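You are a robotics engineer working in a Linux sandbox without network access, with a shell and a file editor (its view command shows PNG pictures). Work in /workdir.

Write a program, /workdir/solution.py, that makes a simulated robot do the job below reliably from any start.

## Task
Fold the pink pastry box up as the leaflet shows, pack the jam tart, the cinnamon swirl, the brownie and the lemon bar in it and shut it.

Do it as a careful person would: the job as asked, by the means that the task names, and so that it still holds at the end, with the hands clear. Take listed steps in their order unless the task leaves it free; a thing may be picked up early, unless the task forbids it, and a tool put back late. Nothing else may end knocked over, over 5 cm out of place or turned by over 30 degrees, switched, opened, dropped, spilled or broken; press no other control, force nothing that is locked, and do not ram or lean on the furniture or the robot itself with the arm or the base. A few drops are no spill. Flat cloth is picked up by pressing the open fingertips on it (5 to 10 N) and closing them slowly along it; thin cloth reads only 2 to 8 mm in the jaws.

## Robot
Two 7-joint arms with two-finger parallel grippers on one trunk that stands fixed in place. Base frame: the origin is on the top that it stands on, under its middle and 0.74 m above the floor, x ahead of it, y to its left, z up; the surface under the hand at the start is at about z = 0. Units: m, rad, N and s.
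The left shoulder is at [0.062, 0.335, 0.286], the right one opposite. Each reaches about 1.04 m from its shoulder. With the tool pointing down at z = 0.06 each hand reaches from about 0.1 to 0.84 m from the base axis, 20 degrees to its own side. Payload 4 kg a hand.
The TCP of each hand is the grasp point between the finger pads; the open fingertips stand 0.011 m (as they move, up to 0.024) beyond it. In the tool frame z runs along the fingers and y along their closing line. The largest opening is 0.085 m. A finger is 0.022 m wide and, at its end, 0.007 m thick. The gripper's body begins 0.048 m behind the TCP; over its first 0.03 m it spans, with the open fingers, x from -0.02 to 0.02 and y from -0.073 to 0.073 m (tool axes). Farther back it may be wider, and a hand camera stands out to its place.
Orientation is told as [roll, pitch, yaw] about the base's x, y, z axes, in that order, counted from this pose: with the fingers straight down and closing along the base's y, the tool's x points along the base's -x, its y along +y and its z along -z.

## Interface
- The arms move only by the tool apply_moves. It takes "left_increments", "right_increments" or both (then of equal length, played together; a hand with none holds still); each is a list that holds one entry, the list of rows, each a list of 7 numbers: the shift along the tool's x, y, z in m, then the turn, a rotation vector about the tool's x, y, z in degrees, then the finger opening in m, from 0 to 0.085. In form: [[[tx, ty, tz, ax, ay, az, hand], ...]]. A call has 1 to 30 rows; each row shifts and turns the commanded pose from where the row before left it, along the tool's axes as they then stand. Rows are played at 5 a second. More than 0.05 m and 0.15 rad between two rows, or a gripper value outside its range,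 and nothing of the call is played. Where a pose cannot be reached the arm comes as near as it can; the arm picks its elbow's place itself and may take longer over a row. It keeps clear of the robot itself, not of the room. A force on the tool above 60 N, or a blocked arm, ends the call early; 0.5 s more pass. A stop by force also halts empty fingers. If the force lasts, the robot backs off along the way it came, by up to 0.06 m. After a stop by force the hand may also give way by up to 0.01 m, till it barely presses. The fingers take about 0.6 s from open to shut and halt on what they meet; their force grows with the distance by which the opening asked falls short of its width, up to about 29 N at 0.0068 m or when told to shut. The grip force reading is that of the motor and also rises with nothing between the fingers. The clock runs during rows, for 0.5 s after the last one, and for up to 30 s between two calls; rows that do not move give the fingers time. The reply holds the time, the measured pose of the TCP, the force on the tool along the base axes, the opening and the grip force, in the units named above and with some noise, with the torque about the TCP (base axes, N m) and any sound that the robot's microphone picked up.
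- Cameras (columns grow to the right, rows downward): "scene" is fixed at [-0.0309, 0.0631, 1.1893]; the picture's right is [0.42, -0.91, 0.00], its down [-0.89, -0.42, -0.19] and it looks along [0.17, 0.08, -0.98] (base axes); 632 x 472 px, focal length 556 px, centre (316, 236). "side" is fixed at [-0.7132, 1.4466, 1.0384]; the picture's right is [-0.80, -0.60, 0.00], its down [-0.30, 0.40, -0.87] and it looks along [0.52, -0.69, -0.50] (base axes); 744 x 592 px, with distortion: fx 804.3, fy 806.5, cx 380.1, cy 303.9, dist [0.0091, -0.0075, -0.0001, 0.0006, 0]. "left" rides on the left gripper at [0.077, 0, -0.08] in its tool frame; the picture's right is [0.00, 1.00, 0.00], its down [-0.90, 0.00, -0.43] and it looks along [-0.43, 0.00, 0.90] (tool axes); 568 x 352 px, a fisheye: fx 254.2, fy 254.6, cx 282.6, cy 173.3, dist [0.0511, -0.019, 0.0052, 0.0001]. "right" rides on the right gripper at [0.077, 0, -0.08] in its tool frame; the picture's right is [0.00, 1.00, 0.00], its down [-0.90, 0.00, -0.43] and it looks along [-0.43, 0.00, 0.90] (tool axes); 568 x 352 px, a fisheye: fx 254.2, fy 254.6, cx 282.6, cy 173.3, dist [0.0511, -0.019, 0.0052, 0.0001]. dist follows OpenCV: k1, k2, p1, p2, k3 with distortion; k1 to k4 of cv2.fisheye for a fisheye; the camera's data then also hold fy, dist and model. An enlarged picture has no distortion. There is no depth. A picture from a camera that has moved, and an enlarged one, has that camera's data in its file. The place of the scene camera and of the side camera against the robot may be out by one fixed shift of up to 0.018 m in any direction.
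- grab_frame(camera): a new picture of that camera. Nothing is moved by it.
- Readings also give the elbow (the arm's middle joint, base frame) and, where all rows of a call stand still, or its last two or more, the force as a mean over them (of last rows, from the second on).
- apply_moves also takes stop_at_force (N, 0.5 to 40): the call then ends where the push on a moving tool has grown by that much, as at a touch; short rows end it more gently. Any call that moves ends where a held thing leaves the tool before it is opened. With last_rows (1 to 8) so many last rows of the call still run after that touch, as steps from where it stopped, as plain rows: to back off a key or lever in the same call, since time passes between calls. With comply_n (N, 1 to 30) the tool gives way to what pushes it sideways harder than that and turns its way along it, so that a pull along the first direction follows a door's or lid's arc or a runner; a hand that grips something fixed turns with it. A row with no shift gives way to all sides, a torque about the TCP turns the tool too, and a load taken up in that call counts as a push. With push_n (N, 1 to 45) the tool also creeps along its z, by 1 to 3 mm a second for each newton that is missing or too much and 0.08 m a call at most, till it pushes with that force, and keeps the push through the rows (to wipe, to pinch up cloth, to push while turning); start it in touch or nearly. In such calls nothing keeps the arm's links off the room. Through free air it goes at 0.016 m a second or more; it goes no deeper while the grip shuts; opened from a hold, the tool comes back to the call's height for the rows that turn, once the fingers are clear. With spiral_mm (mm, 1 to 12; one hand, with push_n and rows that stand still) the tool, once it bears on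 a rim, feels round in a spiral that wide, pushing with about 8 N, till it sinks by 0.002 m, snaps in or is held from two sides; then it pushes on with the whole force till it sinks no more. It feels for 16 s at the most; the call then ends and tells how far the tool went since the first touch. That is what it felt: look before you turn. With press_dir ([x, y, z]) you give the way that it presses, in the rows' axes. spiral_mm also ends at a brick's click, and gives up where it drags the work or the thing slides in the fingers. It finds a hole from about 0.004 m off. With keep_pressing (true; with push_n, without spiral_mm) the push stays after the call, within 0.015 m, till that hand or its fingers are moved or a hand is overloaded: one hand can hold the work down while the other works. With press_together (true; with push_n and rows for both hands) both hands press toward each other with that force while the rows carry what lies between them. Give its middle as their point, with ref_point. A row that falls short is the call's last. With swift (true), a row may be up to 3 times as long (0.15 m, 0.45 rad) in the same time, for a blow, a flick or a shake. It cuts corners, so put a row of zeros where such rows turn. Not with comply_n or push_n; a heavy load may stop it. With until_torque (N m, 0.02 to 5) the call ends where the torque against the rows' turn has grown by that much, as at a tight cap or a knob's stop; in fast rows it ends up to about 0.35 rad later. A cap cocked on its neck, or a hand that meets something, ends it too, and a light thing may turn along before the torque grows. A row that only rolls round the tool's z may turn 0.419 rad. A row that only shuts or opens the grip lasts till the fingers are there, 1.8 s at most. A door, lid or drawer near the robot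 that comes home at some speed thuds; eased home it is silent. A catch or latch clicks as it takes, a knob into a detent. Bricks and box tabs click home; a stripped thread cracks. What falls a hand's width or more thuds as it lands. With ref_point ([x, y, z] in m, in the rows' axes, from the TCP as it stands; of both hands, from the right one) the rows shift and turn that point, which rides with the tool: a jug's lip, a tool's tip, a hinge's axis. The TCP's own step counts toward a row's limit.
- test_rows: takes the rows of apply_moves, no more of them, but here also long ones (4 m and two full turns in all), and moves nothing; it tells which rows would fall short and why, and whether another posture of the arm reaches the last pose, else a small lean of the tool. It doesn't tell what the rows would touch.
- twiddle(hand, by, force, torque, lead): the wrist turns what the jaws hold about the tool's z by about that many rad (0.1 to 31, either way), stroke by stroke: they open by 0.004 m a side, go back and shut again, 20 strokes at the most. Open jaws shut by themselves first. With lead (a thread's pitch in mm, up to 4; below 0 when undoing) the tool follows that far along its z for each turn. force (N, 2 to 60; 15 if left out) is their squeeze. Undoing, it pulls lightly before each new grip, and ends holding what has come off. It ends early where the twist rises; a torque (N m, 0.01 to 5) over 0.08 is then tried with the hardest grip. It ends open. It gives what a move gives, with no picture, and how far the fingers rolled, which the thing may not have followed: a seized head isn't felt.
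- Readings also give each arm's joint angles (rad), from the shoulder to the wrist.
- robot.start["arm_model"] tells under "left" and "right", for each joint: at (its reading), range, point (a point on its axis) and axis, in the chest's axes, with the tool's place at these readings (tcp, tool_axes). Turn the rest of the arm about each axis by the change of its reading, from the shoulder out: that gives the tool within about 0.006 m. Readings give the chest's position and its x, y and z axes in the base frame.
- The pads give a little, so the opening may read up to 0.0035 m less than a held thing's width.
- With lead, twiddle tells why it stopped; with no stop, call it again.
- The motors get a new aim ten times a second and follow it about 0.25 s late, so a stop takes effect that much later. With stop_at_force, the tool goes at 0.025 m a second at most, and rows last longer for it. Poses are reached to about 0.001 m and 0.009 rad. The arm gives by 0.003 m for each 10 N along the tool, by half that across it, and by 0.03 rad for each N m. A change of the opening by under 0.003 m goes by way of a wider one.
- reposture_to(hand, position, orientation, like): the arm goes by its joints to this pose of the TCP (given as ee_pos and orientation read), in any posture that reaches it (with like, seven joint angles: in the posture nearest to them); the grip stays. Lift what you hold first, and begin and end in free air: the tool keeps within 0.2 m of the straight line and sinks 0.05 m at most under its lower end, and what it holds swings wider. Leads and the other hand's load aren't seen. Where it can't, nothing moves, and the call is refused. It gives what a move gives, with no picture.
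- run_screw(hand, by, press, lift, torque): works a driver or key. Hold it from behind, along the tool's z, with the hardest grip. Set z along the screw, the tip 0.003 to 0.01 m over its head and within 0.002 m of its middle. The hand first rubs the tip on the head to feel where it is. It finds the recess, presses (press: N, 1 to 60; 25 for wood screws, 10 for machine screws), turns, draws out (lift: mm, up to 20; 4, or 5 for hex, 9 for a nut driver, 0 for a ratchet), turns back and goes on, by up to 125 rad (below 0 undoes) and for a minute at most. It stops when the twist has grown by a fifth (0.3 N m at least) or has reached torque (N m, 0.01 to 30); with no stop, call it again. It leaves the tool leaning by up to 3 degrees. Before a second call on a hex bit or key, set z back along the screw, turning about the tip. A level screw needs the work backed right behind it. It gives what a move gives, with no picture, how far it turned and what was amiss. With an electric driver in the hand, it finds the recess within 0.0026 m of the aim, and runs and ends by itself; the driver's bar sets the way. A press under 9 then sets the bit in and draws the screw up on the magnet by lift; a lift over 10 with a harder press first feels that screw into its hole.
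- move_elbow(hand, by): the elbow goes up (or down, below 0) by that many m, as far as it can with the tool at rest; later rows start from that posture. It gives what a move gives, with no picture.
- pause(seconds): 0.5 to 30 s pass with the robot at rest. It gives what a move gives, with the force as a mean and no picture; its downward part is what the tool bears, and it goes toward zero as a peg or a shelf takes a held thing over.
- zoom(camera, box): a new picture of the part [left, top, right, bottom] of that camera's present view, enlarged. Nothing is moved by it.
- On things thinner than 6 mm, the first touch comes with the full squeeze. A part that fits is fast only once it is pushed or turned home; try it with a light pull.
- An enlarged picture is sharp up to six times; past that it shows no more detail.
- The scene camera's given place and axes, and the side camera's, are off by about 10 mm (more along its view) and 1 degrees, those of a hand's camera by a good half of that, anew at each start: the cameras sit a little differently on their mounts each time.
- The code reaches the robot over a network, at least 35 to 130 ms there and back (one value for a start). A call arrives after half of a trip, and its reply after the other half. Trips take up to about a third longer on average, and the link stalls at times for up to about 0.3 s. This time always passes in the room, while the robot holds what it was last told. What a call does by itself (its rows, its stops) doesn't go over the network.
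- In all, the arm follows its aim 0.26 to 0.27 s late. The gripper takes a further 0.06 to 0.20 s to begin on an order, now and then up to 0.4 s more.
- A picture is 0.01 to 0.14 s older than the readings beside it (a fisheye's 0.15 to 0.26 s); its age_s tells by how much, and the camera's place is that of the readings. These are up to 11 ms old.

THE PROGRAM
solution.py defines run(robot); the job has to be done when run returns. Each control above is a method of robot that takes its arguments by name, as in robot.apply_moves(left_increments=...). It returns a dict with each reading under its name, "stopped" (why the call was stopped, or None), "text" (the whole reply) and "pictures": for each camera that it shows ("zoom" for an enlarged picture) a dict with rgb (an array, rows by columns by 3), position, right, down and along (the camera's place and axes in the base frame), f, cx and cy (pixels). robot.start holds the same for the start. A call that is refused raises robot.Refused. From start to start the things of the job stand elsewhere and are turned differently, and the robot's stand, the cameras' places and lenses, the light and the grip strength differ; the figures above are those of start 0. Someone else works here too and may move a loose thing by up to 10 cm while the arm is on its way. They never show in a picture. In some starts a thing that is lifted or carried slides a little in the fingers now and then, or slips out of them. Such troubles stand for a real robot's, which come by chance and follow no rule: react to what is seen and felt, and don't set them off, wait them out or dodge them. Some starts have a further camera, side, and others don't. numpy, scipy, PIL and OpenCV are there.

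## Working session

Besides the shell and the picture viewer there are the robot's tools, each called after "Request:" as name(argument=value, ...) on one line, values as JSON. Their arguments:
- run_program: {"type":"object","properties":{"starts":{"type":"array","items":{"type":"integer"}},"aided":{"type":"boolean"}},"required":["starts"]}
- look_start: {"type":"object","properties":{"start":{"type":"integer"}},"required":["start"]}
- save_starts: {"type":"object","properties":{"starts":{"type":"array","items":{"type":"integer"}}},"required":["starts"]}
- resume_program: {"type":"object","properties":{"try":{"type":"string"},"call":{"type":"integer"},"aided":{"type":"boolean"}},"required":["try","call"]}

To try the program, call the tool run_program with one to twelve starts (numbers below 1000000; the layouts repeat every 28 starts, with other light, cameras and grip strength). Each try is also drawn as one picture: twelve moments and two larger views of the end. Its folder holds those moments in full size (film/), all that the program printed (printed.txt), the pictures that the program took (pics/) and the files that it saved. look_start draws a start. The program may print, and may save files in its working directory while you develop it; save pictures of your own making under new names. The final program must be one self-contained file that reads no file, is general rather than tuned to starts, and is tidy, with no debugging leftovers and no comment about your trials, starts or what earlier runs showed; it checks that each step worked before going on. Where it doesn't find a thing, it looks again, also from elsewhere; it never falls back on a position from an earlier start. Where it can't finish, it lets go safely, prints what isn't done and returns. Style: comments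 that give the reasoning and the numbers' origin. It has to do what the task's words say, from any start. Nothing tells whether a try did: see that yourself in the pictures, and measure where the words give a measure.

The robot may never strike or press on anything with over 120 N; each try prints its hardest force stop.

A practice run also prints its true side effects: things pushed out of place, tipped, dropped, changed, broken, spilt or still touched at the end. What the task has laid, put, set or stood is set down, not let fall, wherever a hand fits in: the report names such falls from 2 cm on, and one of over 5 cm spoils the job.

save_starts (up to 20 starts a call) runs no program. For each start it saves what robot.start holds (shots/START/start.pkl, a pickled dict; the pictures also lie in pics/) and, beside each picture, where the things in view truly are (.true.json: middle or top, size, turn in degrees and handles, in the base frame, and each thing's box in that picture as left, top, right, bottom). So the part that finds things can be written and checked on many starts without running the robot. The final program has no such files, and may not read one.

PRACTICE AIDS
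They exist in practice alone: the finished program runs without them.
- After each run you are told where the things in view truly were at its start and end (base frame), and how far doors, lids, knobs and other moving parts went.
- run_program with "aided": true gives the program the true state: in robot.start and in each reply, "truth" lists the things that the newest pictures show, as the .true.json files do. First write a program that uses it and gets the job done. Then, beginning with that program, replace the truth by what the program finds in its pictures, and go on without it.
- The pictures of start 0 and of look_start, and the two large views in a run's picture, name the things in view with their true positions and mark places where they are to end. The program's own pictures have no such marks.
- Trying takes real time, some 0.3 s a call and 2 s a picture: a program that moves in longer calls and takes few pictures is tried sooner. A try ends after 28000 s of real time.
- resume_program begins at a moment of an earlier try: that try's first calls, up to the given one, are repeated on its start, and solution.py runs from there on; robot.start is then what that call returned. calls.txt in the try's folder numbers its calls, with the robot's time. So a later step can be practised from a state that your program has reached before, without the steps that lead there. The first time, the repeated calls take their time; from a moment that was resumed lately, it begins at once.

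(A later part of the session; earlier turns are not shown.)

```bash
cd /workdir && wc -l src/* dev/hooks.py && cat dev/build.sh && cat src/a_geo.py src/b_view.py
```

```text
  199 src/a_geo.py
  240 src/b_view.py
  107 src/c_room.py
  227 src/d_arm.py
  186 src/e_plan.py
  279 src/f_folds.py
  272 src/g_job.py
  166 dev/hooks.py
 1676 total
#!/bin/bash
# build.sh final | build.sh "PYTHON SETTINGS"
cd /workdir
if [ "$1" = final ]; then cat src/?_*.py > solution.py; else (cat src/?_*.py; echo; echo "$1"; cat dev/hooks.py; [ -n "$2" ] && cat $2) > solution.py; fi
python3 -m py_compile solution.py && wc -l solution.py
"""Fold the pink pastry box as its leaflet shows, pack four pastries and shut it.

Lengths are in mm and angles in degrees, except where the robot's interface is called.

The box frame has its origin under the middle of the base panel, u to the right and v toward
the lid. Every fold is written in that frame, for a holder hand, which pins the box to the
table, and a worker hand. A planner finds a place on the table where both hands can do the
fold, and the box is slid there first. The hand cameras measure the box before and after
every fold.
"""
import collections
import contextlib
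import itertools

import cv2
import numpy as np
from scipy import ndimage
from scipy.sparse import coo_matrix
from scipy.sparse.csgraph import dijkstra
from scipy.spatial.transform import Rotation


class Trouble(Exception):
    """Something went other than planned; the step in hand may be tried again."""


class GiveUp(Exception):
    """The job cannot be finished."""


# ---------------------------------------------------------------------------- geometry

UP = np.array([0.0, 0.0, 1.0])


def rotation(vector):
    """Matrices for rotation vectors given in degrees; any leading dimensions."""
    vector = np.asarray(vector, float)
    flat = Rotation.from_rotvec(np.radians(vector.reshape(-1, 3))).as_matrix()
    return flat.reshape(vector.shape + (3,))


def heading(angle):
    """Unit vectors in the plane."""
    angle = np.radians(angle)
    return np.stack([np.cos(angle), np.sin(angle)], -1)


def bearing(vector):
    vector = np.asarray(vector)
    return np.degrees(np.arctan2(vector[..., 1], vector[..., 0]))


def wrap(angle):
    return (angle + 180) % 360 - 180


def length(vector):
    return np.linalg.norm(vector, axis=-1)


def turned(points, angle):
    """Points (x, y, ...) turned about the vertical; further columns are kept."""
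    points = np.asarray(points, float)
    c, s = np.cos(np.radians(angle)), np.sin(np.radians(angle))
    x, y = points[..., 0], points[..., 1]
    out = np.empty(np.broadcast(x, c).shape + points.shape[-1:])
    out[...] = points
    out[..., 0], out[..., 1] = c * x - s * y, s * x + c * y
    return out


def placed(points, place):
    """Points of a frame that stands at place = (x, y, yaw), told in the base frame."""
    place = np.asarray(place, float)
    out = turned(points, place[..., 2])
    out[..., :2] += place[..., :2]
    return out


def local(points, place):
    """The inverse of placed, for one place."""
    out = np.array(points, float)
    out[..., :2] -= place[:2]
    return turned(out, -place[2])


def rectangle(width, depth):
    return np.array([[-1, -1], [1, -1], [1, 1], [-1, 1]]) * [width / 2, depth / 2]


def along_outline(corners, spacing):
    """Evenly spaced points on the sides of a polygon, with the number of each one's side."""
    points, sides = [], []
    for side, (a, b) in enumerate(zip(corners, np.roll(corners, -1, 0))):
        count = max(1, int(length(b - a) / spacing))
        points.append(a + np.outer((np.arange(count) + 0.5) / count, b - a))
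        sides += [side] * count
    return np.vstack(points), np.array(sides)


# ---------------------------------------------------------------------------- the box

CARD = 1.7
WALL = 54.0


def mirrored(corners):
    return [(-u, v) for u, v in corners]


def symmetric(right_half):
    """A panel from the corners of its right half; its first side is the crease."""
    return mirrored(right_half[:1]) + right_half + mirrored(right_half[:0:-1])


# The die cut, measured in rectified close-ups of the flat blank: name -> (the panel that it
# hangs on, its corners). Each outline begins with the crease. An angle of 0 is flat, 90 is
# the leaflet's finished fold. Parents come before their children. The base's own angle is its
# tilt about the back crease, for the tray rears up when the lid is pressed to the table.
SIDE = [(81, -64.5), (81, 64.5), (135, 64.5), (135, -64.5)]
BACK_EAR = [(83, 64.5), (135, 64.5), (135, 102), (125, 122.5), (83, 122.5)]
FRONT_EAR = [(u, -v) for u, v in BACK_EAR]
WING = [(77.6, 126), (77.6, 243), (123, 225), (123, 177), (117, 155), (101, 135)]
PANELS = {
    "base": (None, symmetric([(81, 67), (81, -67)])),
    "right side": ("base", SIDE),
    "left side": ("base", mirrored(SIDE)),
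    "right front ear": ("right side", FRONT_EAR),
    "left front ear": ("left side", mirrored(FRONT_EAR)),
    "front wall": ("base", symmetric([(81, -67), (81, -121)])),
    "wall top": ("front wall", symmetric([(79, -121), (79, -126)])),
    "inner wall": ("wall top", symmetric([(79, -126), (77.5, -179.5)])),
    "right back ear": ("right side", BACK_EAR),
    "left back ear": ("left side", mirrored(BACK_EAR)),
    "back wall": ("base", symmetric([(81, 67), (81, 121)])),
    "lid": ("back wall", symmetric([(77.6, 121), (77.6, 248)])),
    "right wing": ("lid", WING),
    "left wing": ("lid", mirrored(WING)),
    "flap": ("lid", symmetric([(75, 248), (61, 294)])),
}
NAMES = list(PANELS)
INDEX = {name: i for i, name in enumerate(NAMES)}


class Panel:
    """One flat piece of the blank, with sample points along its border."""

    def __init__(self, name):
        parent, corners = PANELS[name]
        self.parent = INDEX.get(parent)
        self.corners = np.array([(u, v, CARD / 2) for u, v in corners])
        middle = self.corners.mean(0)
        sides = np.roll(self.corners, -1, 0) - self.corners
        sides /= length(sides)[:, None]
        normals = np.cross(sides, UP)
        self.normals = normals * np.sign(((self.corners - middle) * normals).sum(1))[:, None]
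        # The axis is signed so that a positive angle lifts the panel off the table.
        self.axis = np.cross(UP, self.normals[0])
        self.border, side = along_outline(self.corners, 6)
        self.outward, self.tangent = self.normals[side], sides[side]
        self.cut = side > 0

    def covers(self, points, inset):
        return (((points[..., None, :] - self.corners) * self.normals).sum(-1) < -inset).all(-1)


PIECES = [Panel(name) for name in NAMES]
for piece, other in itertools.permutations(PIECES, 2):
    piece.cut &= ~other.covers(piece.border + 0.5 * piece.outward, 0)
OWNER = np.concatenate([np.full(len(p.border), i) for i, p in enumerate(PIECES)])
BORDER, OUTWARD, TANGENT, CUT = (np.concatenate([getattr(p, key) for p in PIECES])
                                 for key in ("border", "outward", "tangent", "cut"))


def panel_frames(place, angles):
    """Rotation and shift that take each panel from the flat pattern to where it is."""
    turns = rotation([p.axis * a for p, a in zip(PIECES, angles)])
    table, frames = (rotation(UP * place[2]), np.array([place[0], place[1], 0.0])), []
    for piece, turn in zip(PIECES, turns):
        spin, shift = table if piece.parent is None else frames[piece.parent]
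        frames.append((spin @ turn, shift + spin @ (piece.corners[0] - turn @ piece.corners[0])))
    return tuple(np.array(part) for part in zip(*frames))


def border_points(place, angles):
    spins, shifts = panel_frames(place, angles)
    return np.einsum("nij,nj->ni", spins[OWNER], BORDER) + shifts[OWNER]


def first_hit(frames, eye, rays):
    """How far along each ray from eye the card is met, in ray lengths; inf where it is not."""
    nearest = np.full(len(rays), np.inf)
    for piece, spin, shift in zip(PIECES, *frames):
        start, way = (eye - shift) @ spin, rays @ spin
        reach = (CARD / 2 - start[2]) / np.where(abs(way[:, 2]) < 1e-9, 1e-9, way[:, 2])
        hit = (reach > 0) & piece.covers(start + reach[:, None] * way, -0.3)
        nearest[hit] = np.minimum(nearest, reach)[hit]
    return nearest


# ---------------------------------------------------------------------------- pictures

def ramp(value, low, high):
    return np.clip((value - low) / (high - low), 0, 1)


class View:
    """A picture with its camera and with maps of the colours that matter."""

    # The table's wood as log(red / green) and log(blue / green) under white light. It fills
    # much of every picture, so it serves as the grey card that takes out the colour cast.
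    WOOD = np.array([0.235, -0.33])

    def __init__(self, picture, mount=None):
        self.picture = picture
        self.mount = np.zeros(6) if mount is None else mount
        logs = np.log(np.asarray(picture["rgb"], np.float32)[..., :3] + 4)
        red, blue = logs[..., 0] - logs[..., 1], logs[..., 2] - logs[..., 1]
        light = logs.mean(-1)
        woody = (abs(red - self.WOOD[0]) < 0.15) & (abs(blue - self.WOOD[1]) < 0.17) & (light > 3.7)
        cast, self.level = np.zeros(2), 4.6
        if woody.mean() > 0.03:
            cast = np.array([np.median(red[woody]), np.median(blue[woody])]) - self.WOOD
            self.level = np.median(light[woody])
        self.red, self.blue = red - np.float32(cast[0]), blue - np.float32(cast[1])
        self.light = light - np.float32(self.level)
        # Hues of nearly black pixels (the grippers, the lens's corners) are noise.
        lit = self.lit = ramp(self.light, -1.1, -0.8)
        # red + blue is about 0 for wood and greys, 0.2 for glaring and 0.4 for plain pink.
        self.pink = ramp(self.red + self.blue, 0.03, 0.28) * ramp(self.blue, -0.12, -0.02) * lit
        self.wood = (ramp(self.red - self.blue, 0.3, 0.42) * ramp(self.red + self.blue, 0.16, 0.08)
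                     * ramp(self.red, 0.08, 0.15) * ramp(self.blue, -0.62, -0.52) * lit)
        self.slate = ramp(self.red, 0.12, 0.06) * ramp(abs(self.blue), 0.25, 0.15) * ramp(self.light, 0.1, -0.1) * lit

    def pastry_colours(self):
        """Maps of each pastry's telling colour, and of anything that may be part of a pastry."""
        red, blue, light = self.red, self.blue, self.light
        colours = {
            "lemon bar": ramp(blue, -0.7, -0.9) * ramp(red, 0.36, 0.28),
            "jam tart": ramp(red, 0.5, 0.75) * ramp(blue, -0.4, -0.25),
            "cinnamon swirl": ramp(red, 0.29, 0.34) * ramp(red, 0.7, 0.6) * ramp(blue, -0.38, -0.46),
            "brownie": (ramp(red, 0.14, 0.2) * ramp(red, 0.5, 0.42) * ramp(light, -0.25, -0.38)
                        * ramp(blue, -0.33, -0.25) * ramp(blue, 0.02, -0.05)),
        }
        colours["any"] = np.maximum(ramp(red, 0.06, 0.18) * (1 - self.pink), colours["jam tart"])
        return colours

    def pose(self, mount=None):
        """The camera's place and axes (rows), corrected by how it sits on its mount."""
        mount = self.mount if mount is None else mount
        axes = np.array([self.picture[key] for key in ("right", "down", "along")], float)
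        return 1000 * np.asarray(self.picture["position"]) + mount[:3] @ axes, rotation(mount[3:]) @ axes

    def pixel(self, points, mount=None):
        """Array column and row of base frame points; far outside for points out of view."""
        eye, axes = self.pose(mount)
        x, y, z = np.moveaxis((points - eye) @ axes.T, -1, 0)
        lens = self.picture
        off = np.hypot(x, y) + 1e-9
        angle = np.arctan2(off, z)
        k = np.append(lens.get("dist", []), np.zeros(5))
        if lens.get("model") == "fisheye":
            radius, seen = angle * np.polyval([k[3], k[2], k[1], k[0], 1], angle ** 2), angle < 1.08
        else:
            slope = np.tan(np.minimum(angle, 1))
            radius, seen = slope * np.polyval([k[4], k[1], k[0], 1], slope ** 2), angle < 0.8
        spot = np.stack([lens["cx"] - 0.5 + lens["f"] * radius * x / off,
                         lens["cy"] - 0.5 + lens.get("fy", lens["f"]) * radius * y / off], -1)
        return np.where(seen[..., None], spot, -1e3)

    def inside(self, spots, border=0):
        rows, columns = self.pink.shape
        return ((spots > border) & (spots < np.array([columns, rows]) - 1 - border)).all(-1)

    @staticmethod
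    def sample(image, spots):
        return ndimage.map_coordinates(image, [spots[..., 1], spots[..., 0]], order=1)


class Map:
    """A grid of square cells on a level plane; rows run along x and columns along y."""

    def __init__(self, low, high, cell):
        self.low, self.cell = np.array(low, float), cell
        axes = [np.arange(a, b, cell) for a, b in zip(low, high)]
        self.xy = np.stack(np.meshgrid(*axes, indexing="ij"), -1)

    def spots(self, view, height):
        return view.pixel(np.dstack([self.xy, np.full(self.xy.shape[:2], height)]))

    def drawn(self, polygons):
        image = np.zeros(self.xy.shape[:2], np.uint8)
        for corners in polygons:
            cells = (corners[:, :2] - self.low) / self.cell
            cv2.fillPoly(image, [np.round(16 * cells[:, ::-1]).astype(np.int32)], 1, shift=4)
        return image.astype(np.float32)

    def match(self, polygons, yaws, within, around, rim):
        """Best place (x, y, yaw) of a shape, and its two mean scores there: that of the image
        within, taken inside the shape, and of the image around, on a rim outside it."""
        half = self.cell * np.ceil((max(length(p[:, :2]).max() for p in polygons) + rim) / self.cell)
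        stamp = Map((-half, -half), (half + self.cell / 2,) * 2, self.cell)
        best = (-np.inf,)
        for yaw in yaws:
            shape = stamp.drawn([turned(p, yaw) for p in polygons])
            ring = (ndimage.distance_transform_edt(shape == 0) * self.cell <= rim) - shape
            scores = [cv2.filter2D(image.astype(np.float32), -1, mask / mask.sum(),
                                   borderType=cv2.BORDER_CONSTANT)
                      for image, mask in ((within, shape), (around, ring))]
            total = scores[0] + scores[1]
            at = np.unravel_index(total.argmax(), total.shape)
            if total[at] > best[0]:
                best = (total[at], np.append(self.xy[at], yaw), scores[0][at], scores[1][at])
        return best[1:]


class Tracker:
    """Kalman filter over the box's place, its fold angles and the two hand cameras' mounts.

    The card's cut edges show where pink ends: against the table, or at the grey corrugation
    of the edge itself. Since the blank's size is known, a few pictures from different hand
    poses also tell how the cameras sit, which the brief gives only to some 6 mm and 0.6 deg.
    """

    PLACE, FOLDS = slice(0, 3), slice(3, 3 + len(NAMES))
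    MOUNT = {"left": slice(FOLDS.stop, FOLDS.stop + 6), "right": slice(FOLDS.stop + 6, FOLDS.stop + 12)}

    def __init__(self):
        self.state = np.zeros(self.MOUNT["right"].stop)
        self.cover = np.diag(np.square([10, 10, 3] + [0.01] * len(NAMES) + [6, 6, 8, 0.7, 0.7, 0.7] * 2))

    @property
    def place(self):
        return self.state[self.PLACE].copy()

    @property
    def angles(self):
        return self.state[self.FOLDS].copy()

    def angle(self, name):
        return self.angles[INDEX[name]]

    def mount(self, side):
        """A live window on the state, so that pictures taken earlier profit as it improves."""
        return self.state[self.MOUNT[side]]

    def _reset(self, index, value, spread):
        self.state[index] = value
        self.cover[index, :] = self.cover[:, index] = 0
        self.cover[index, index] = spread ** 2

    def expect_place(self, place, spread):
        for index, sigma in enumerate((spread, spread, spread / 2)):
            self._reset(index, place[index], sigma)

    def expect_angle(self, name, angle, spread):
        self._reset(self.FOLDS.start + INDEX[name], angle, spread)

    def _spots(self, view, side, state, chosen, face):
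        spins, shifts = panel_frames(state[self.PLACE], state[self.FOLDS])
        owner = OWNER[chosen]
        points = np.einsum("nij,nj->ni", spins[owner], BORDER[chosen] + face[:, None] * UP)
        return view.pixel(points + shifts[owner], state[self.MOUNT[side]])

    def _edges(self, view, side, state):
        """The border samples that should show as an end of pink: their numbers, the face of the
        card that is turned to the camera, their pixels and outward normals in the picture."""
        mount = state[self.MOUNT[side]]
        frames = panel_frames(state[self.PLACE], state[self.FOLDS])
        spins, eye = frames[0][OWNER], view.pose(mount)[0]
        points, outward, tangent = (np.einsum("nij,nj->ni", spins, v) for v in (BORDER, OUTWARD, TANGENT))
        points += frames[1][OWNER]
        face = np.sign(((eye - points) * spins[:, :, 2]).sum(1)) * CARD / 2
        points += face[:, None] * spins[:, :, 2]
        rays = points - eye
        across = np.cross(rays, tangent)
        across *= (np.sign((across * outward).sum(1)) / (length(across) + 1e-9))[:, None]
        # About 3 pixels to either side, the model must show card within, and nothing nearer.
        aside = across * length(rays)[:, None] * 3 / view.picture["f"]
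        within, beyond = (first_hit(frames, eye, rays + s * aside) for s in (-1, 1))
        clear = first_hit(frames, eye, rays) > 1 - 4 / length(rays)
        spots = view.pixel(points, mount)
        good = (clear & (abs(within - 1) < 0.08) & view.inside(spots, 6)
                & np.where(CUT, beyond > 1 + 6 / length(rays), np.isinf(beyond)))
        normals = view.pixel(points + aside / 3, mount) - spots
        chosen = np.flatnonzero(good)
        return chosen, face[chosen], spots[chosen], (normals / (length(normals)[:, None] + 1e-9))[chosen]

    @staticmethod
    def _falls(view, spots, normals, reach):
        """Offset and strength of the clearest fall in pinkness near each spot."""
        steps = np.arange(-reach - 1.5, reach + 1.51, 0.5)
        lines = spots[:, None] + steps[:, None] * normals[:, None]
        sideways = normals[:, None, ::-1] * [1, -1]
        profile = sum(view.sample(view.pink, lines + s * sideways) for s in (-1.5, 0, 1.5)) / 3
        fall = profile[:, :-4] - profile[:, 4:]
        steps = steps[2:-2]
        peak = (fall * (1 - 0.3 * abs(steps) / reach))[:, 1:-1].argmax(1) + 1
        before, top, after = (fall[np.arange(len(fall)), peak + k] for k in (-1, 0, 1))
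        shift = np.clip((after - before) / (2 * np.maximum(2 * top - before - after, 1e-3)), -1, 1)
        # A hand in front of the card also ends the pink, but with black.
        beyond = view.sample(view.light, spots + (steps[peak] + 3)[:, None] * normals)
        return steps[peak] + 0.5 * shift, top * (beyond > -1.0)

    def fit(self, view, side, reaches=(7, 4, 2.5, 2)):
        """Take in one picture. Returns the share of the expected edges that were found where the
        model now has them, and leaves the estimate alone if that is too little to trust."""
        state, found, share = self.state.copy(), np.zeros(0, bool), 0.0
        prior = np.linalg.inv(self.cover)
        for reach in reaches:
            chosen, face, spots, normals = self._edges(view, side, state)
            if len(chosen) < 30:
                return 0.0
            offset, strength = self._falls(view, spots, normals, reach)
            slopes = np.zeros((len(chosen), len(state) + 1))
            for index in np.r_[:self.FOLDS.stop, self.MOUNT[side]]:
                moved = state.copy()
                moved[index] += 0.05
                slopes[:, index] = ((self._spots(view, side, moved, chosen, face) - spots) * normals).sum(1) / 0.05
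            slopes[abs(slopes) > 100] = 0
            slopes[:, -1] = 1   # blur moves all edges outward alike, by a fraction of a pixel
            step = np.zeros(len(state) + 1)
            for scale in (reach / 2, reach / 3, max(reach / 5, 0.6)):
                miss = offset - slopes @ step
                # Neighbouring samples err together, so each counts as if good to 1.5 pixels.
                weight = ramp(strength, 0.15, 0.4) / (1 + (miss / scale) ** 2) ** 2 / 1.5 ** 2
                known = slopes.T @ (weight[:, None] * slopes) + np.diag(np.append(0 * state, 4))
                known[:-1, :-1] += prior
                pull = slopes.T @ (weight * offset) + np.append(prior @ (self.state - state), 0)
                step = np.linalg.solve(known, pull)
            state += step[:-1]
            found = (strength > 0.2) & (abs(offset - slopes @ step) < 1)
            share = found.sum() / max(1, (view.sample(view.light, spots) > -0.9).sum())
        if found.sum() < 25 or share < 0.35:
            return 0.0
        self.state[:] = state
        self.cover = np.linalg.inv(known)[:-1, :-1]
        return share
```

```bash
cd /workdir && cat src/c_room.py src/d_arm.py
```

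```text
# ---------------------------------------------------------------------------- the room

SLATE = rectangle(170, 190)
SLATE_TOP = 8.0
PASTRY_HEIGHT = 18.0
SHOULDERS = {"left": np.array([62.0, 335, 286]), "right": np.array([62.0, -335, 286])}


class Room:
    """Whatever stands on or by the table: for each kind, its height and a map of the distance
    to its footprint. A place counts as taken until a picture has shown bare table there."""

    GRID = Map((-300, -1000), (900, 1000), 5)
    CLUTTER_HEIGHT = 270   # the leaflet's stand is the tallest loose thing

    def __init__(self):
        xy = self.GRID.xy
        feet = np.min([length(xy - shoulder[:2]) for shoulder in SHOULDERS.values()], 0)
        self.obstacles = {
            "mast": (length(xy) - 25, np.inf),
            "mast foot": (length(xy - [10, 0]) - 60, 90),
            "arm feet": (feet - 55, 300),
            "clutter": (np.full(xy.shape[:2], -50.0), self.CLUTTER_HEIGHT),
        }
        self.slate = None

    def _distances(self, taken):
        return self.GRID.cell * (ndimage.distance_transform_edt(~taken) - ndimage.distance_transform_edt(taken))

    def learn(self, views, card):
        """Map the table from survey pictures; card lists the outlines of the blank's panels."""
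        grid = self.GRID
        spots = [grid.spots(view, 0) for view in views]
        bare = np.max([ndimage.uniform_filter(v.sample(v.wood, s), 3) for v, s in zip(views, spots)], 0) > 0.6
        grey = np.max([v.sample(v.slate, s) for v, s in zip(views, spots)], 0) * ~bare
        blank = ndimage.binary_dilation(grid.drawn(card), iterations=2)
        parts = ndimage.label(ndimage.binary_opening(bare, iterations=2) | blank)[0]
        free = parts == np.bincount(parts[blank]).argmax()
        slate, within, around = grid.match([SLATE], np.arange(0, 180, 3), grey - (bare | blank), free, 25)
        if within < 0.3 or around < 0.4:
            raise Trouble("the slate is not in sight")
        self.move_slate(slate)
        free |= self.obstacles["slate"][0] < 20
        # The table stands against a wall, which is taken to rise from its far edge.
        corners = cv2.boxPoints(cv2.minAreaRect(grid.xy[free].astype(np.float32)))
        a, b = sorted(corners[np.argsort(corners[:, 0])[2:]], key=lambda corner: corner[1])
        self.obstacles["wall"] = ((grid.xy - a) @ heading(bearing(b - a) + 90), np.inf)
        # The robot hides the strip that it stands on, and has entries of its own.
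        free |= (grid.xy[..., 0] < 90) | (self.obstacles["arm feet"][0] < 50)
        taken = ndimage.binary_opening(~free, iterations=2)
        self.obstacles["clutter"] = (self._distances(taken), self.CLUTTER_HEIGHT)

    def move_slate(self, place):
        self.slate = place
        taken = self.GRID.drawn([placed(SLATE, place)]) > 0
        self.obstacles["slate"] = (self._distances(taken), SLATE_TOP + PASTRY_HEIGHT)

    def gaps(self, points):
        """For each kind of obstacle, how far the points are from it; below 0 inside."""
        cells = np.round((points[..., :2] - self.GRID.low) / self.GRID.cell).astype(int)
        cells = np.ravel_multi_index(np.moveaxis(cells, -1, 0), self.GRID.xy.shape[:2], mode="clip")
        for kind, (distances, height) in self.obstacles.items():
            aside, above = distances.ravel()[cells], np.maximum(points[..., 2] - height, 0)
            yield kind, np.where(above > 0, np.hypot(np.maximum(aside, 0), above), aside)


class Pastry:
    """A pastry's shape and looks, and its slot in the box.

    The outline's x is the way that the hand faces, so the jaws close across its width. The
    four slots were laid out to leave the most room between pastries, walls and opening
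    fingers when they are filled in order, and to keep clear of the flap that tucks in at the
    front. Each slot faces so that a hand that leans back leans away from the walls.
    """

    def __init__(self, name, size, slot):
        self.name, self.slot, self.width = name, slot, size[-1]
        self.round = len(size) == 1
        self.outline = self.width / 2 * heading(np.arange(0, 360, 15)) if self.round else rectangle(*size)
        self.place, self.foot, self.packed = None, SLATE_TOP, False

    def locate(self, views, centre, radius, foot, cell=1.0):
        """Seek it within radius of centre, standing at the height foot. Seen at half its height,
        its top and its bottom stick out alike to either side, whatever the view."""
        grid = Map(centre[:2] - radius - 45, centre[:2] + radius + 45, cell)
        own, cake, seen = 0, 0, 0
        for view in views:
            spots = grid.spots(view, foot + PASTRY_HEIGHT / 2)
            colours = view.pastry_colours()
            weight = view.sample(view.lit, spots)
            own = own + weight * view.sample(colours[self.name], spots)
            cake = cake + weight * view.sample(colours["any"], spots)
            seen = seen + weight
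        own, cake = own / (seen + 0.05), cake / (seen + 0.05)
        yaws = [0] if self.round else np.arange(0, 180, 3 * cell)
        place, within, around = grid.match([self.outline], yaws, own + cake, -cake, 8)
        found = within > 1.0 and within + around > 0.6
        if found:
            self.place, self.foot = place, foot
        return found


def order_of_packing():
    return [Pastry("brownie", (50, 40), (-43, -12, -15)), Pastry("lemon bar", (54, 34), (15, -15, -15)),
            Pastry("cinnamon swirl", (50,), (-25, 34, 100)), Pastry("jam tart", (51,), (34, 29, 43))]


# ---------------------------------------------------------------------------- the arms

# A hand's pose is six numbers: the TCP; the way it faces, which is away from its camera; how
# far it leans back, toward the camera; and the opening of its fingers.
X, Y, Z, YAW, LEAN, GRIP = range(6)
FINGER_HALF_WIDTH = 11.0
UPPER_ARM, FOREARM, WRIST_TO_TCP = 421.0, 314.0, 310.0   # from the robot's arm model

# The hand as balls (x, y, z in the tool frame, radius), from its outline in pictures.
HAND_BALLS = np.array([
    (0, 5, 11, 13), (0, -5, 11, 13), (0, 12, -15, 20), (0, -12, -15, 20),   # these open with the jaws
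    (0, 48, -62, 28), (0, -48, -62, 28), (0, 0, -70, 35), (-32, 0, -102, 28), (76, 0, -100, 27),
    (48, 22, -150, 34), (48, -22, -150, 34), (0, 0, -130, 44), (0, 0, -185, 44), (0, 0, -240, 46),
    (0, 0, -WRIST_TO_TCP, 58)], float)
HAND = slice(0, len(HAND_BALLS))
LINKS = slice(len(HAND_BALLS), None)
RADII = np.concatenate([HAND_BALLS[:, 3], [52, 52, 62, 58, 58, 58]])


def overhang(grip):
    """How far the fingertips stand beyond the TCP: they swing on an arc, from 24 shut to 11."""
    return 24 - 53 * (1 - np.sqrt(1 - (np.maximum(grip / 2 - 5, 0) / 57) ** 2))


def tool_axes(poses):
    """The tool's x, y and z as the columns of a matrix."""
    (c, s), (upright, tilt) = (np.moveaxis(heading(poses[..., k]), -1, 0) for k in (YAW, LEAN))
    rows = [(-c * upright, -s, c * tilt), (-s * upright, c, s * tilt), (-tilt, 0 * c, -upright)]
    return np.stack([np.stack(row, -1) for row in rows], -2)


def fingertip(point, face, lean=0, grip=0, ahead=0):
    """The pose that has the fingers' end at point, or a spot so far ahead of its middle."""
    pose = np.array([*point, face, lean, grip], float)
    pose[:3] -= tool_axes(pose) @ (-ahead, 0, overhang(grip))
    return pose


def front_edge(point, face, lean=0):
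    return fingertip(point, face, lean, ahead=FINGER_HALF_WIDTH)


def changed(poses, index, value):
    poses = np.array(poses, float)
    poses[..., index] = value
    return poses


def in_base(poses, place):
    """Poses told in the box frame, for a box that stands at place."""
    out = placed(poses, place)
    out[..., YAW] += np.asarray(place)[..., 2]
    return out


def gap_between(balls, others, part=slice(None)):
    """The least gap between a part of one arm and all of the other."""
    apart = length(balls[..., part, None, :] - others[..., None, :, :])
    return (apart - RADII[part, None] - RADII).min((-2, -1))


class Link:
    """The robot, with its latest readings and a count of the clicks that it has heard."""

    def __init__(self, robot):
        self.robot, self.readings, self.clicks = robot, robot.start, 0

    def call(self, control, **arguments):
        try:
            reply = getattr(self.robot, control)(**arguments)
        except self.robot.Refused as refusal:
            raise Trouble(f"{control} was refused: {refusal}") from refusal
        if "left_ee_pos" in reply:
            self.readings = reply
        self.clicks += str(reply.get("heard", "")).count("click")
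        return reply

    def wait(self, seconds):
        self.call("pause", seconds=seconds)


class Arm:
    """One arm. Its yaw is kept unwrapped, because the last joint cannot go all the way round."""

    def __init__(self, link, side):
        self.link, self.side, self.shoulder = link, side, SHOULDERS[side]
        self.pose = np.append(1000 * self.read("ee_pos"), [0, 0, min(85, 1000 * self.read("gripper_width"))])
        roll = np.degrees(self.read("joint angles")[6]) * (1 if side == "right" else -1)
        self.pose[YAW] = bearing(self.pose[:3] - self.shoulder) + 180 + roll
        self.sync()

    def read(self, key):
        return np.array(self.link.readings[f"{self.side}_{key}"], float)

    def sync(self):
        """Take the measured pose for the commanded one. Rows are relative, so the two drift
        apart through stops and pushes; in free air and at rest this makes rows exact again."""
        angles = self.read("orientation")
        self.axes = Rotation.from_euler("xyz", angles).as_matrix() * [-1, 1, -1]
        yaw = self.pose[YAW] + wrap(np.degrees(angles[2]) - self.pose[YAW])
        self.pose = np.array([*1000 * self.read("ee_pos"), yaw, -np.degrees(angles[1]), self.pose[GRIP]])

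    def tip(self, ahead=0):
        """Where the fingers' end is, as measured."""
        return 1000 * self.read("ee_pos") + self.axes @ (-ahead, 0, overhang(self.pose[GRIP]))

    def jaws(self):
        return 1000 * float(self.read("gripper_width"))

    # -- the arm's shape and limits

    def to_wrist(self, poses):
        return poses[..., :3] - WRIST_TO_TCP * tool_axes(poses)[..., 2] - self.shoulder

    def roll(self, poses):
        """The yaw counted from the arm's own direction; the last joint spans 5 to 355 of it."""
        return poses[..., YAW] - bearing(self.to_wrist(poses))

    def wound(self, poses):
        """A run of poses, turned by as many full turns as bring its first into the joint's range."""
        poses = np.array(poses, float)
        poses[..., YAW] -= 360 * np.floor(self.roll(poses[..., :1, :]) / 360)
        return poses

    def balls(self, poses, elbow=None):
        """Centres of the balls that cover hand and arm; the elbow as high as it goes, if not given."""
        centres = np.broadcast_to(HAND_BALLS[:, :3], poses.shape[:-1] + HAND_BALLS[:, :3].shape).copy()
        centres[..., :4, 1] += np.sign(HAND_BALLS[:4, 1]) * poses[..., GRIP, None] / 2
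        hand = poses[..., None, :3] + centres @ np.swapaxes(tool_axes(poses), -1, -2)
        wrist = hand[..., -1, :]
        if elbow is None:
            span = length(wrist - self.shoulder)[..., None]
            way = (wrist - self.shoulder) / span
            along = np.minimum((span ** 2 + UPPER_ARM ** 2 - FOREARM ** 2) / (2 * span), UPPER_ARM)
            upward = UP - way * way[..., 2:]
            upward /= length(upward)[..., None]
            elbow = self.shoulder + along * way + np.sqrt(UPPER_ARM ** 2 - along ** 2) * upward
        links = [wrist + t * (elbow - wrist) for t in (0.35, 0.67, 1)]
        links += [elbow + t * (self.shoulder - elbow) for t in (0.22, 0.44, 0.66)]
        return np.concatenate([hand, np.stack(links, -2)], -2)

    def present_balls(self):
        return self.balls(self.pose, 1000 * self.read("elbow"))

    def slack(self, poses, room, over_slate=False):
        """What is left, in mm or degrees, of reach, of roll and of the gap to the room. The
        elbow's stops keep the wrist 245 to 735 from the shoulder. The robot steers its links
        round its own body, so for that only the hand is tested."""
        span, roll, balls = length(self.to_wrist(poses)), self.roll(poses), self.balls(poses)
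        gaps = [(gap - RADII)[..., slice(None) if kind in ("wall", "clutter") else HAND].min(-1)
                for kind, gap in room.gaps(balls) if not (over_slate and kind == "slate")]
        return np.stack([np.minimum(span - 252, 722 - span), np.minimum(roll - 15, 345 - roll),
                         np.min(gaps, 0) - 5], -1)

    # -- moving

    def rows(self, poses):
        rows, place, axes = [], self.pose[:3], self.axes
        for pose, after in zip(poses, tool_axes(np.array(poses))):
            turn = np.degrees(Rotation.from_matrix(axes.T @ after).as_rotvec())
            rows.append([*((pose[:3] - place) @ axes / 1000).tolist(), *turn.tolist(), float(pose[GRIP]) / 1000])
            place, axes = pose[:3], after
        return {f"{self.side}_increments": [rows]}

    def line(self, poses, step):
        """Rows' worth of poses along straight lines through poses, each turned the short way."""
        path = [self.pose]
        for pose in poses:
            start, move = path[-1], pose - path[-1]
            move[YAW] = wrap(move[YAW])
            count = int(np.ceil(max(length(move[:3]) / step, length(move[3:5]) / 7.5, 1e-6)))
            path += [start + move * k / count for k in range(1, count + 1)]
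        return path[1:]

    def play(self, path, push=None, **options):
        """Play one pose a row, pushing with the force vector push. False if a force stopped it."""
        for first in range(0, len(path), 30):
            part = path[first:first + 30]
            if push is not None:
                options.update(push_n=float(length(push)), press_dir=(push @ self.axes / length(push)).tolist())
            reply = self.link.call("apply_moves", **self.rows(part), **options)
            self.pose, self.axes = np.array(part[-1]), tool_axes(part[-1])
            short = "out of reach" in reply["text"]
            if short or reply["stopped"] or push is not None:
                self.pose[YAW] = part[len(part) // 2][YAW]
                self.sync()
            if short:
                raise Trouble(f"the {self.side} arm fell short")
            if reply["stopped"]:
                return False
        return True

    def go(self, *poses, step=48, guard=None, settle=False):
        """Move through poses. With guard, a push of so many newtons is taken for a mishap."""
        path = self.line(poses, step)
        path += path[-1:] * (2 if settle else 0)
        if not self.play(path, **({"stop_at_force": guard} if guard else {})):
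            raise Trouble(f"the {self.side} hand met something")
        if settle:
            self.sync()

    def feel(self, shift, force):
        """Creep along shift, at 10 mm a second; True if the hand was stopped by force."""
        return not self.play(self.line([self.pose + np.append(shift, [0, 0, 0])], 2), stop_at_force=force)

    def touch_down(self, height):
        """Land the fingertip on a surface at about that height. So light a threshold is now and
        then tripped by noise; a real obstacle trips it again in the same place."""
        for _ in range(5):
            self.feel(UP * (height - 4 - self.tip()[2]), 3)
            lowest = min(self.tip(side * FINGER_HALF_WIDTH)[2] for side in (-1, 1))
            if lowest < height + 1:
                return
        if lowest > height + 3:
            raise Trouble(f"the {self.side} hand landed on something")

    def press(self, force, keep=False):
        if not self.play([self.pose] * 6, push=-force * UP, **({"keep_pressing": True} if keep else {})):
            raise Trouble(f"the {self.side} hand was overloaded")

    def set_jaws(self, grip):
        self.play([changed(self.pose, GRIP, grip)])

    def rise(self, height):
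        self.go(changed(self.pose, Z, max(height, self.pose[Z])), settle=True)
```

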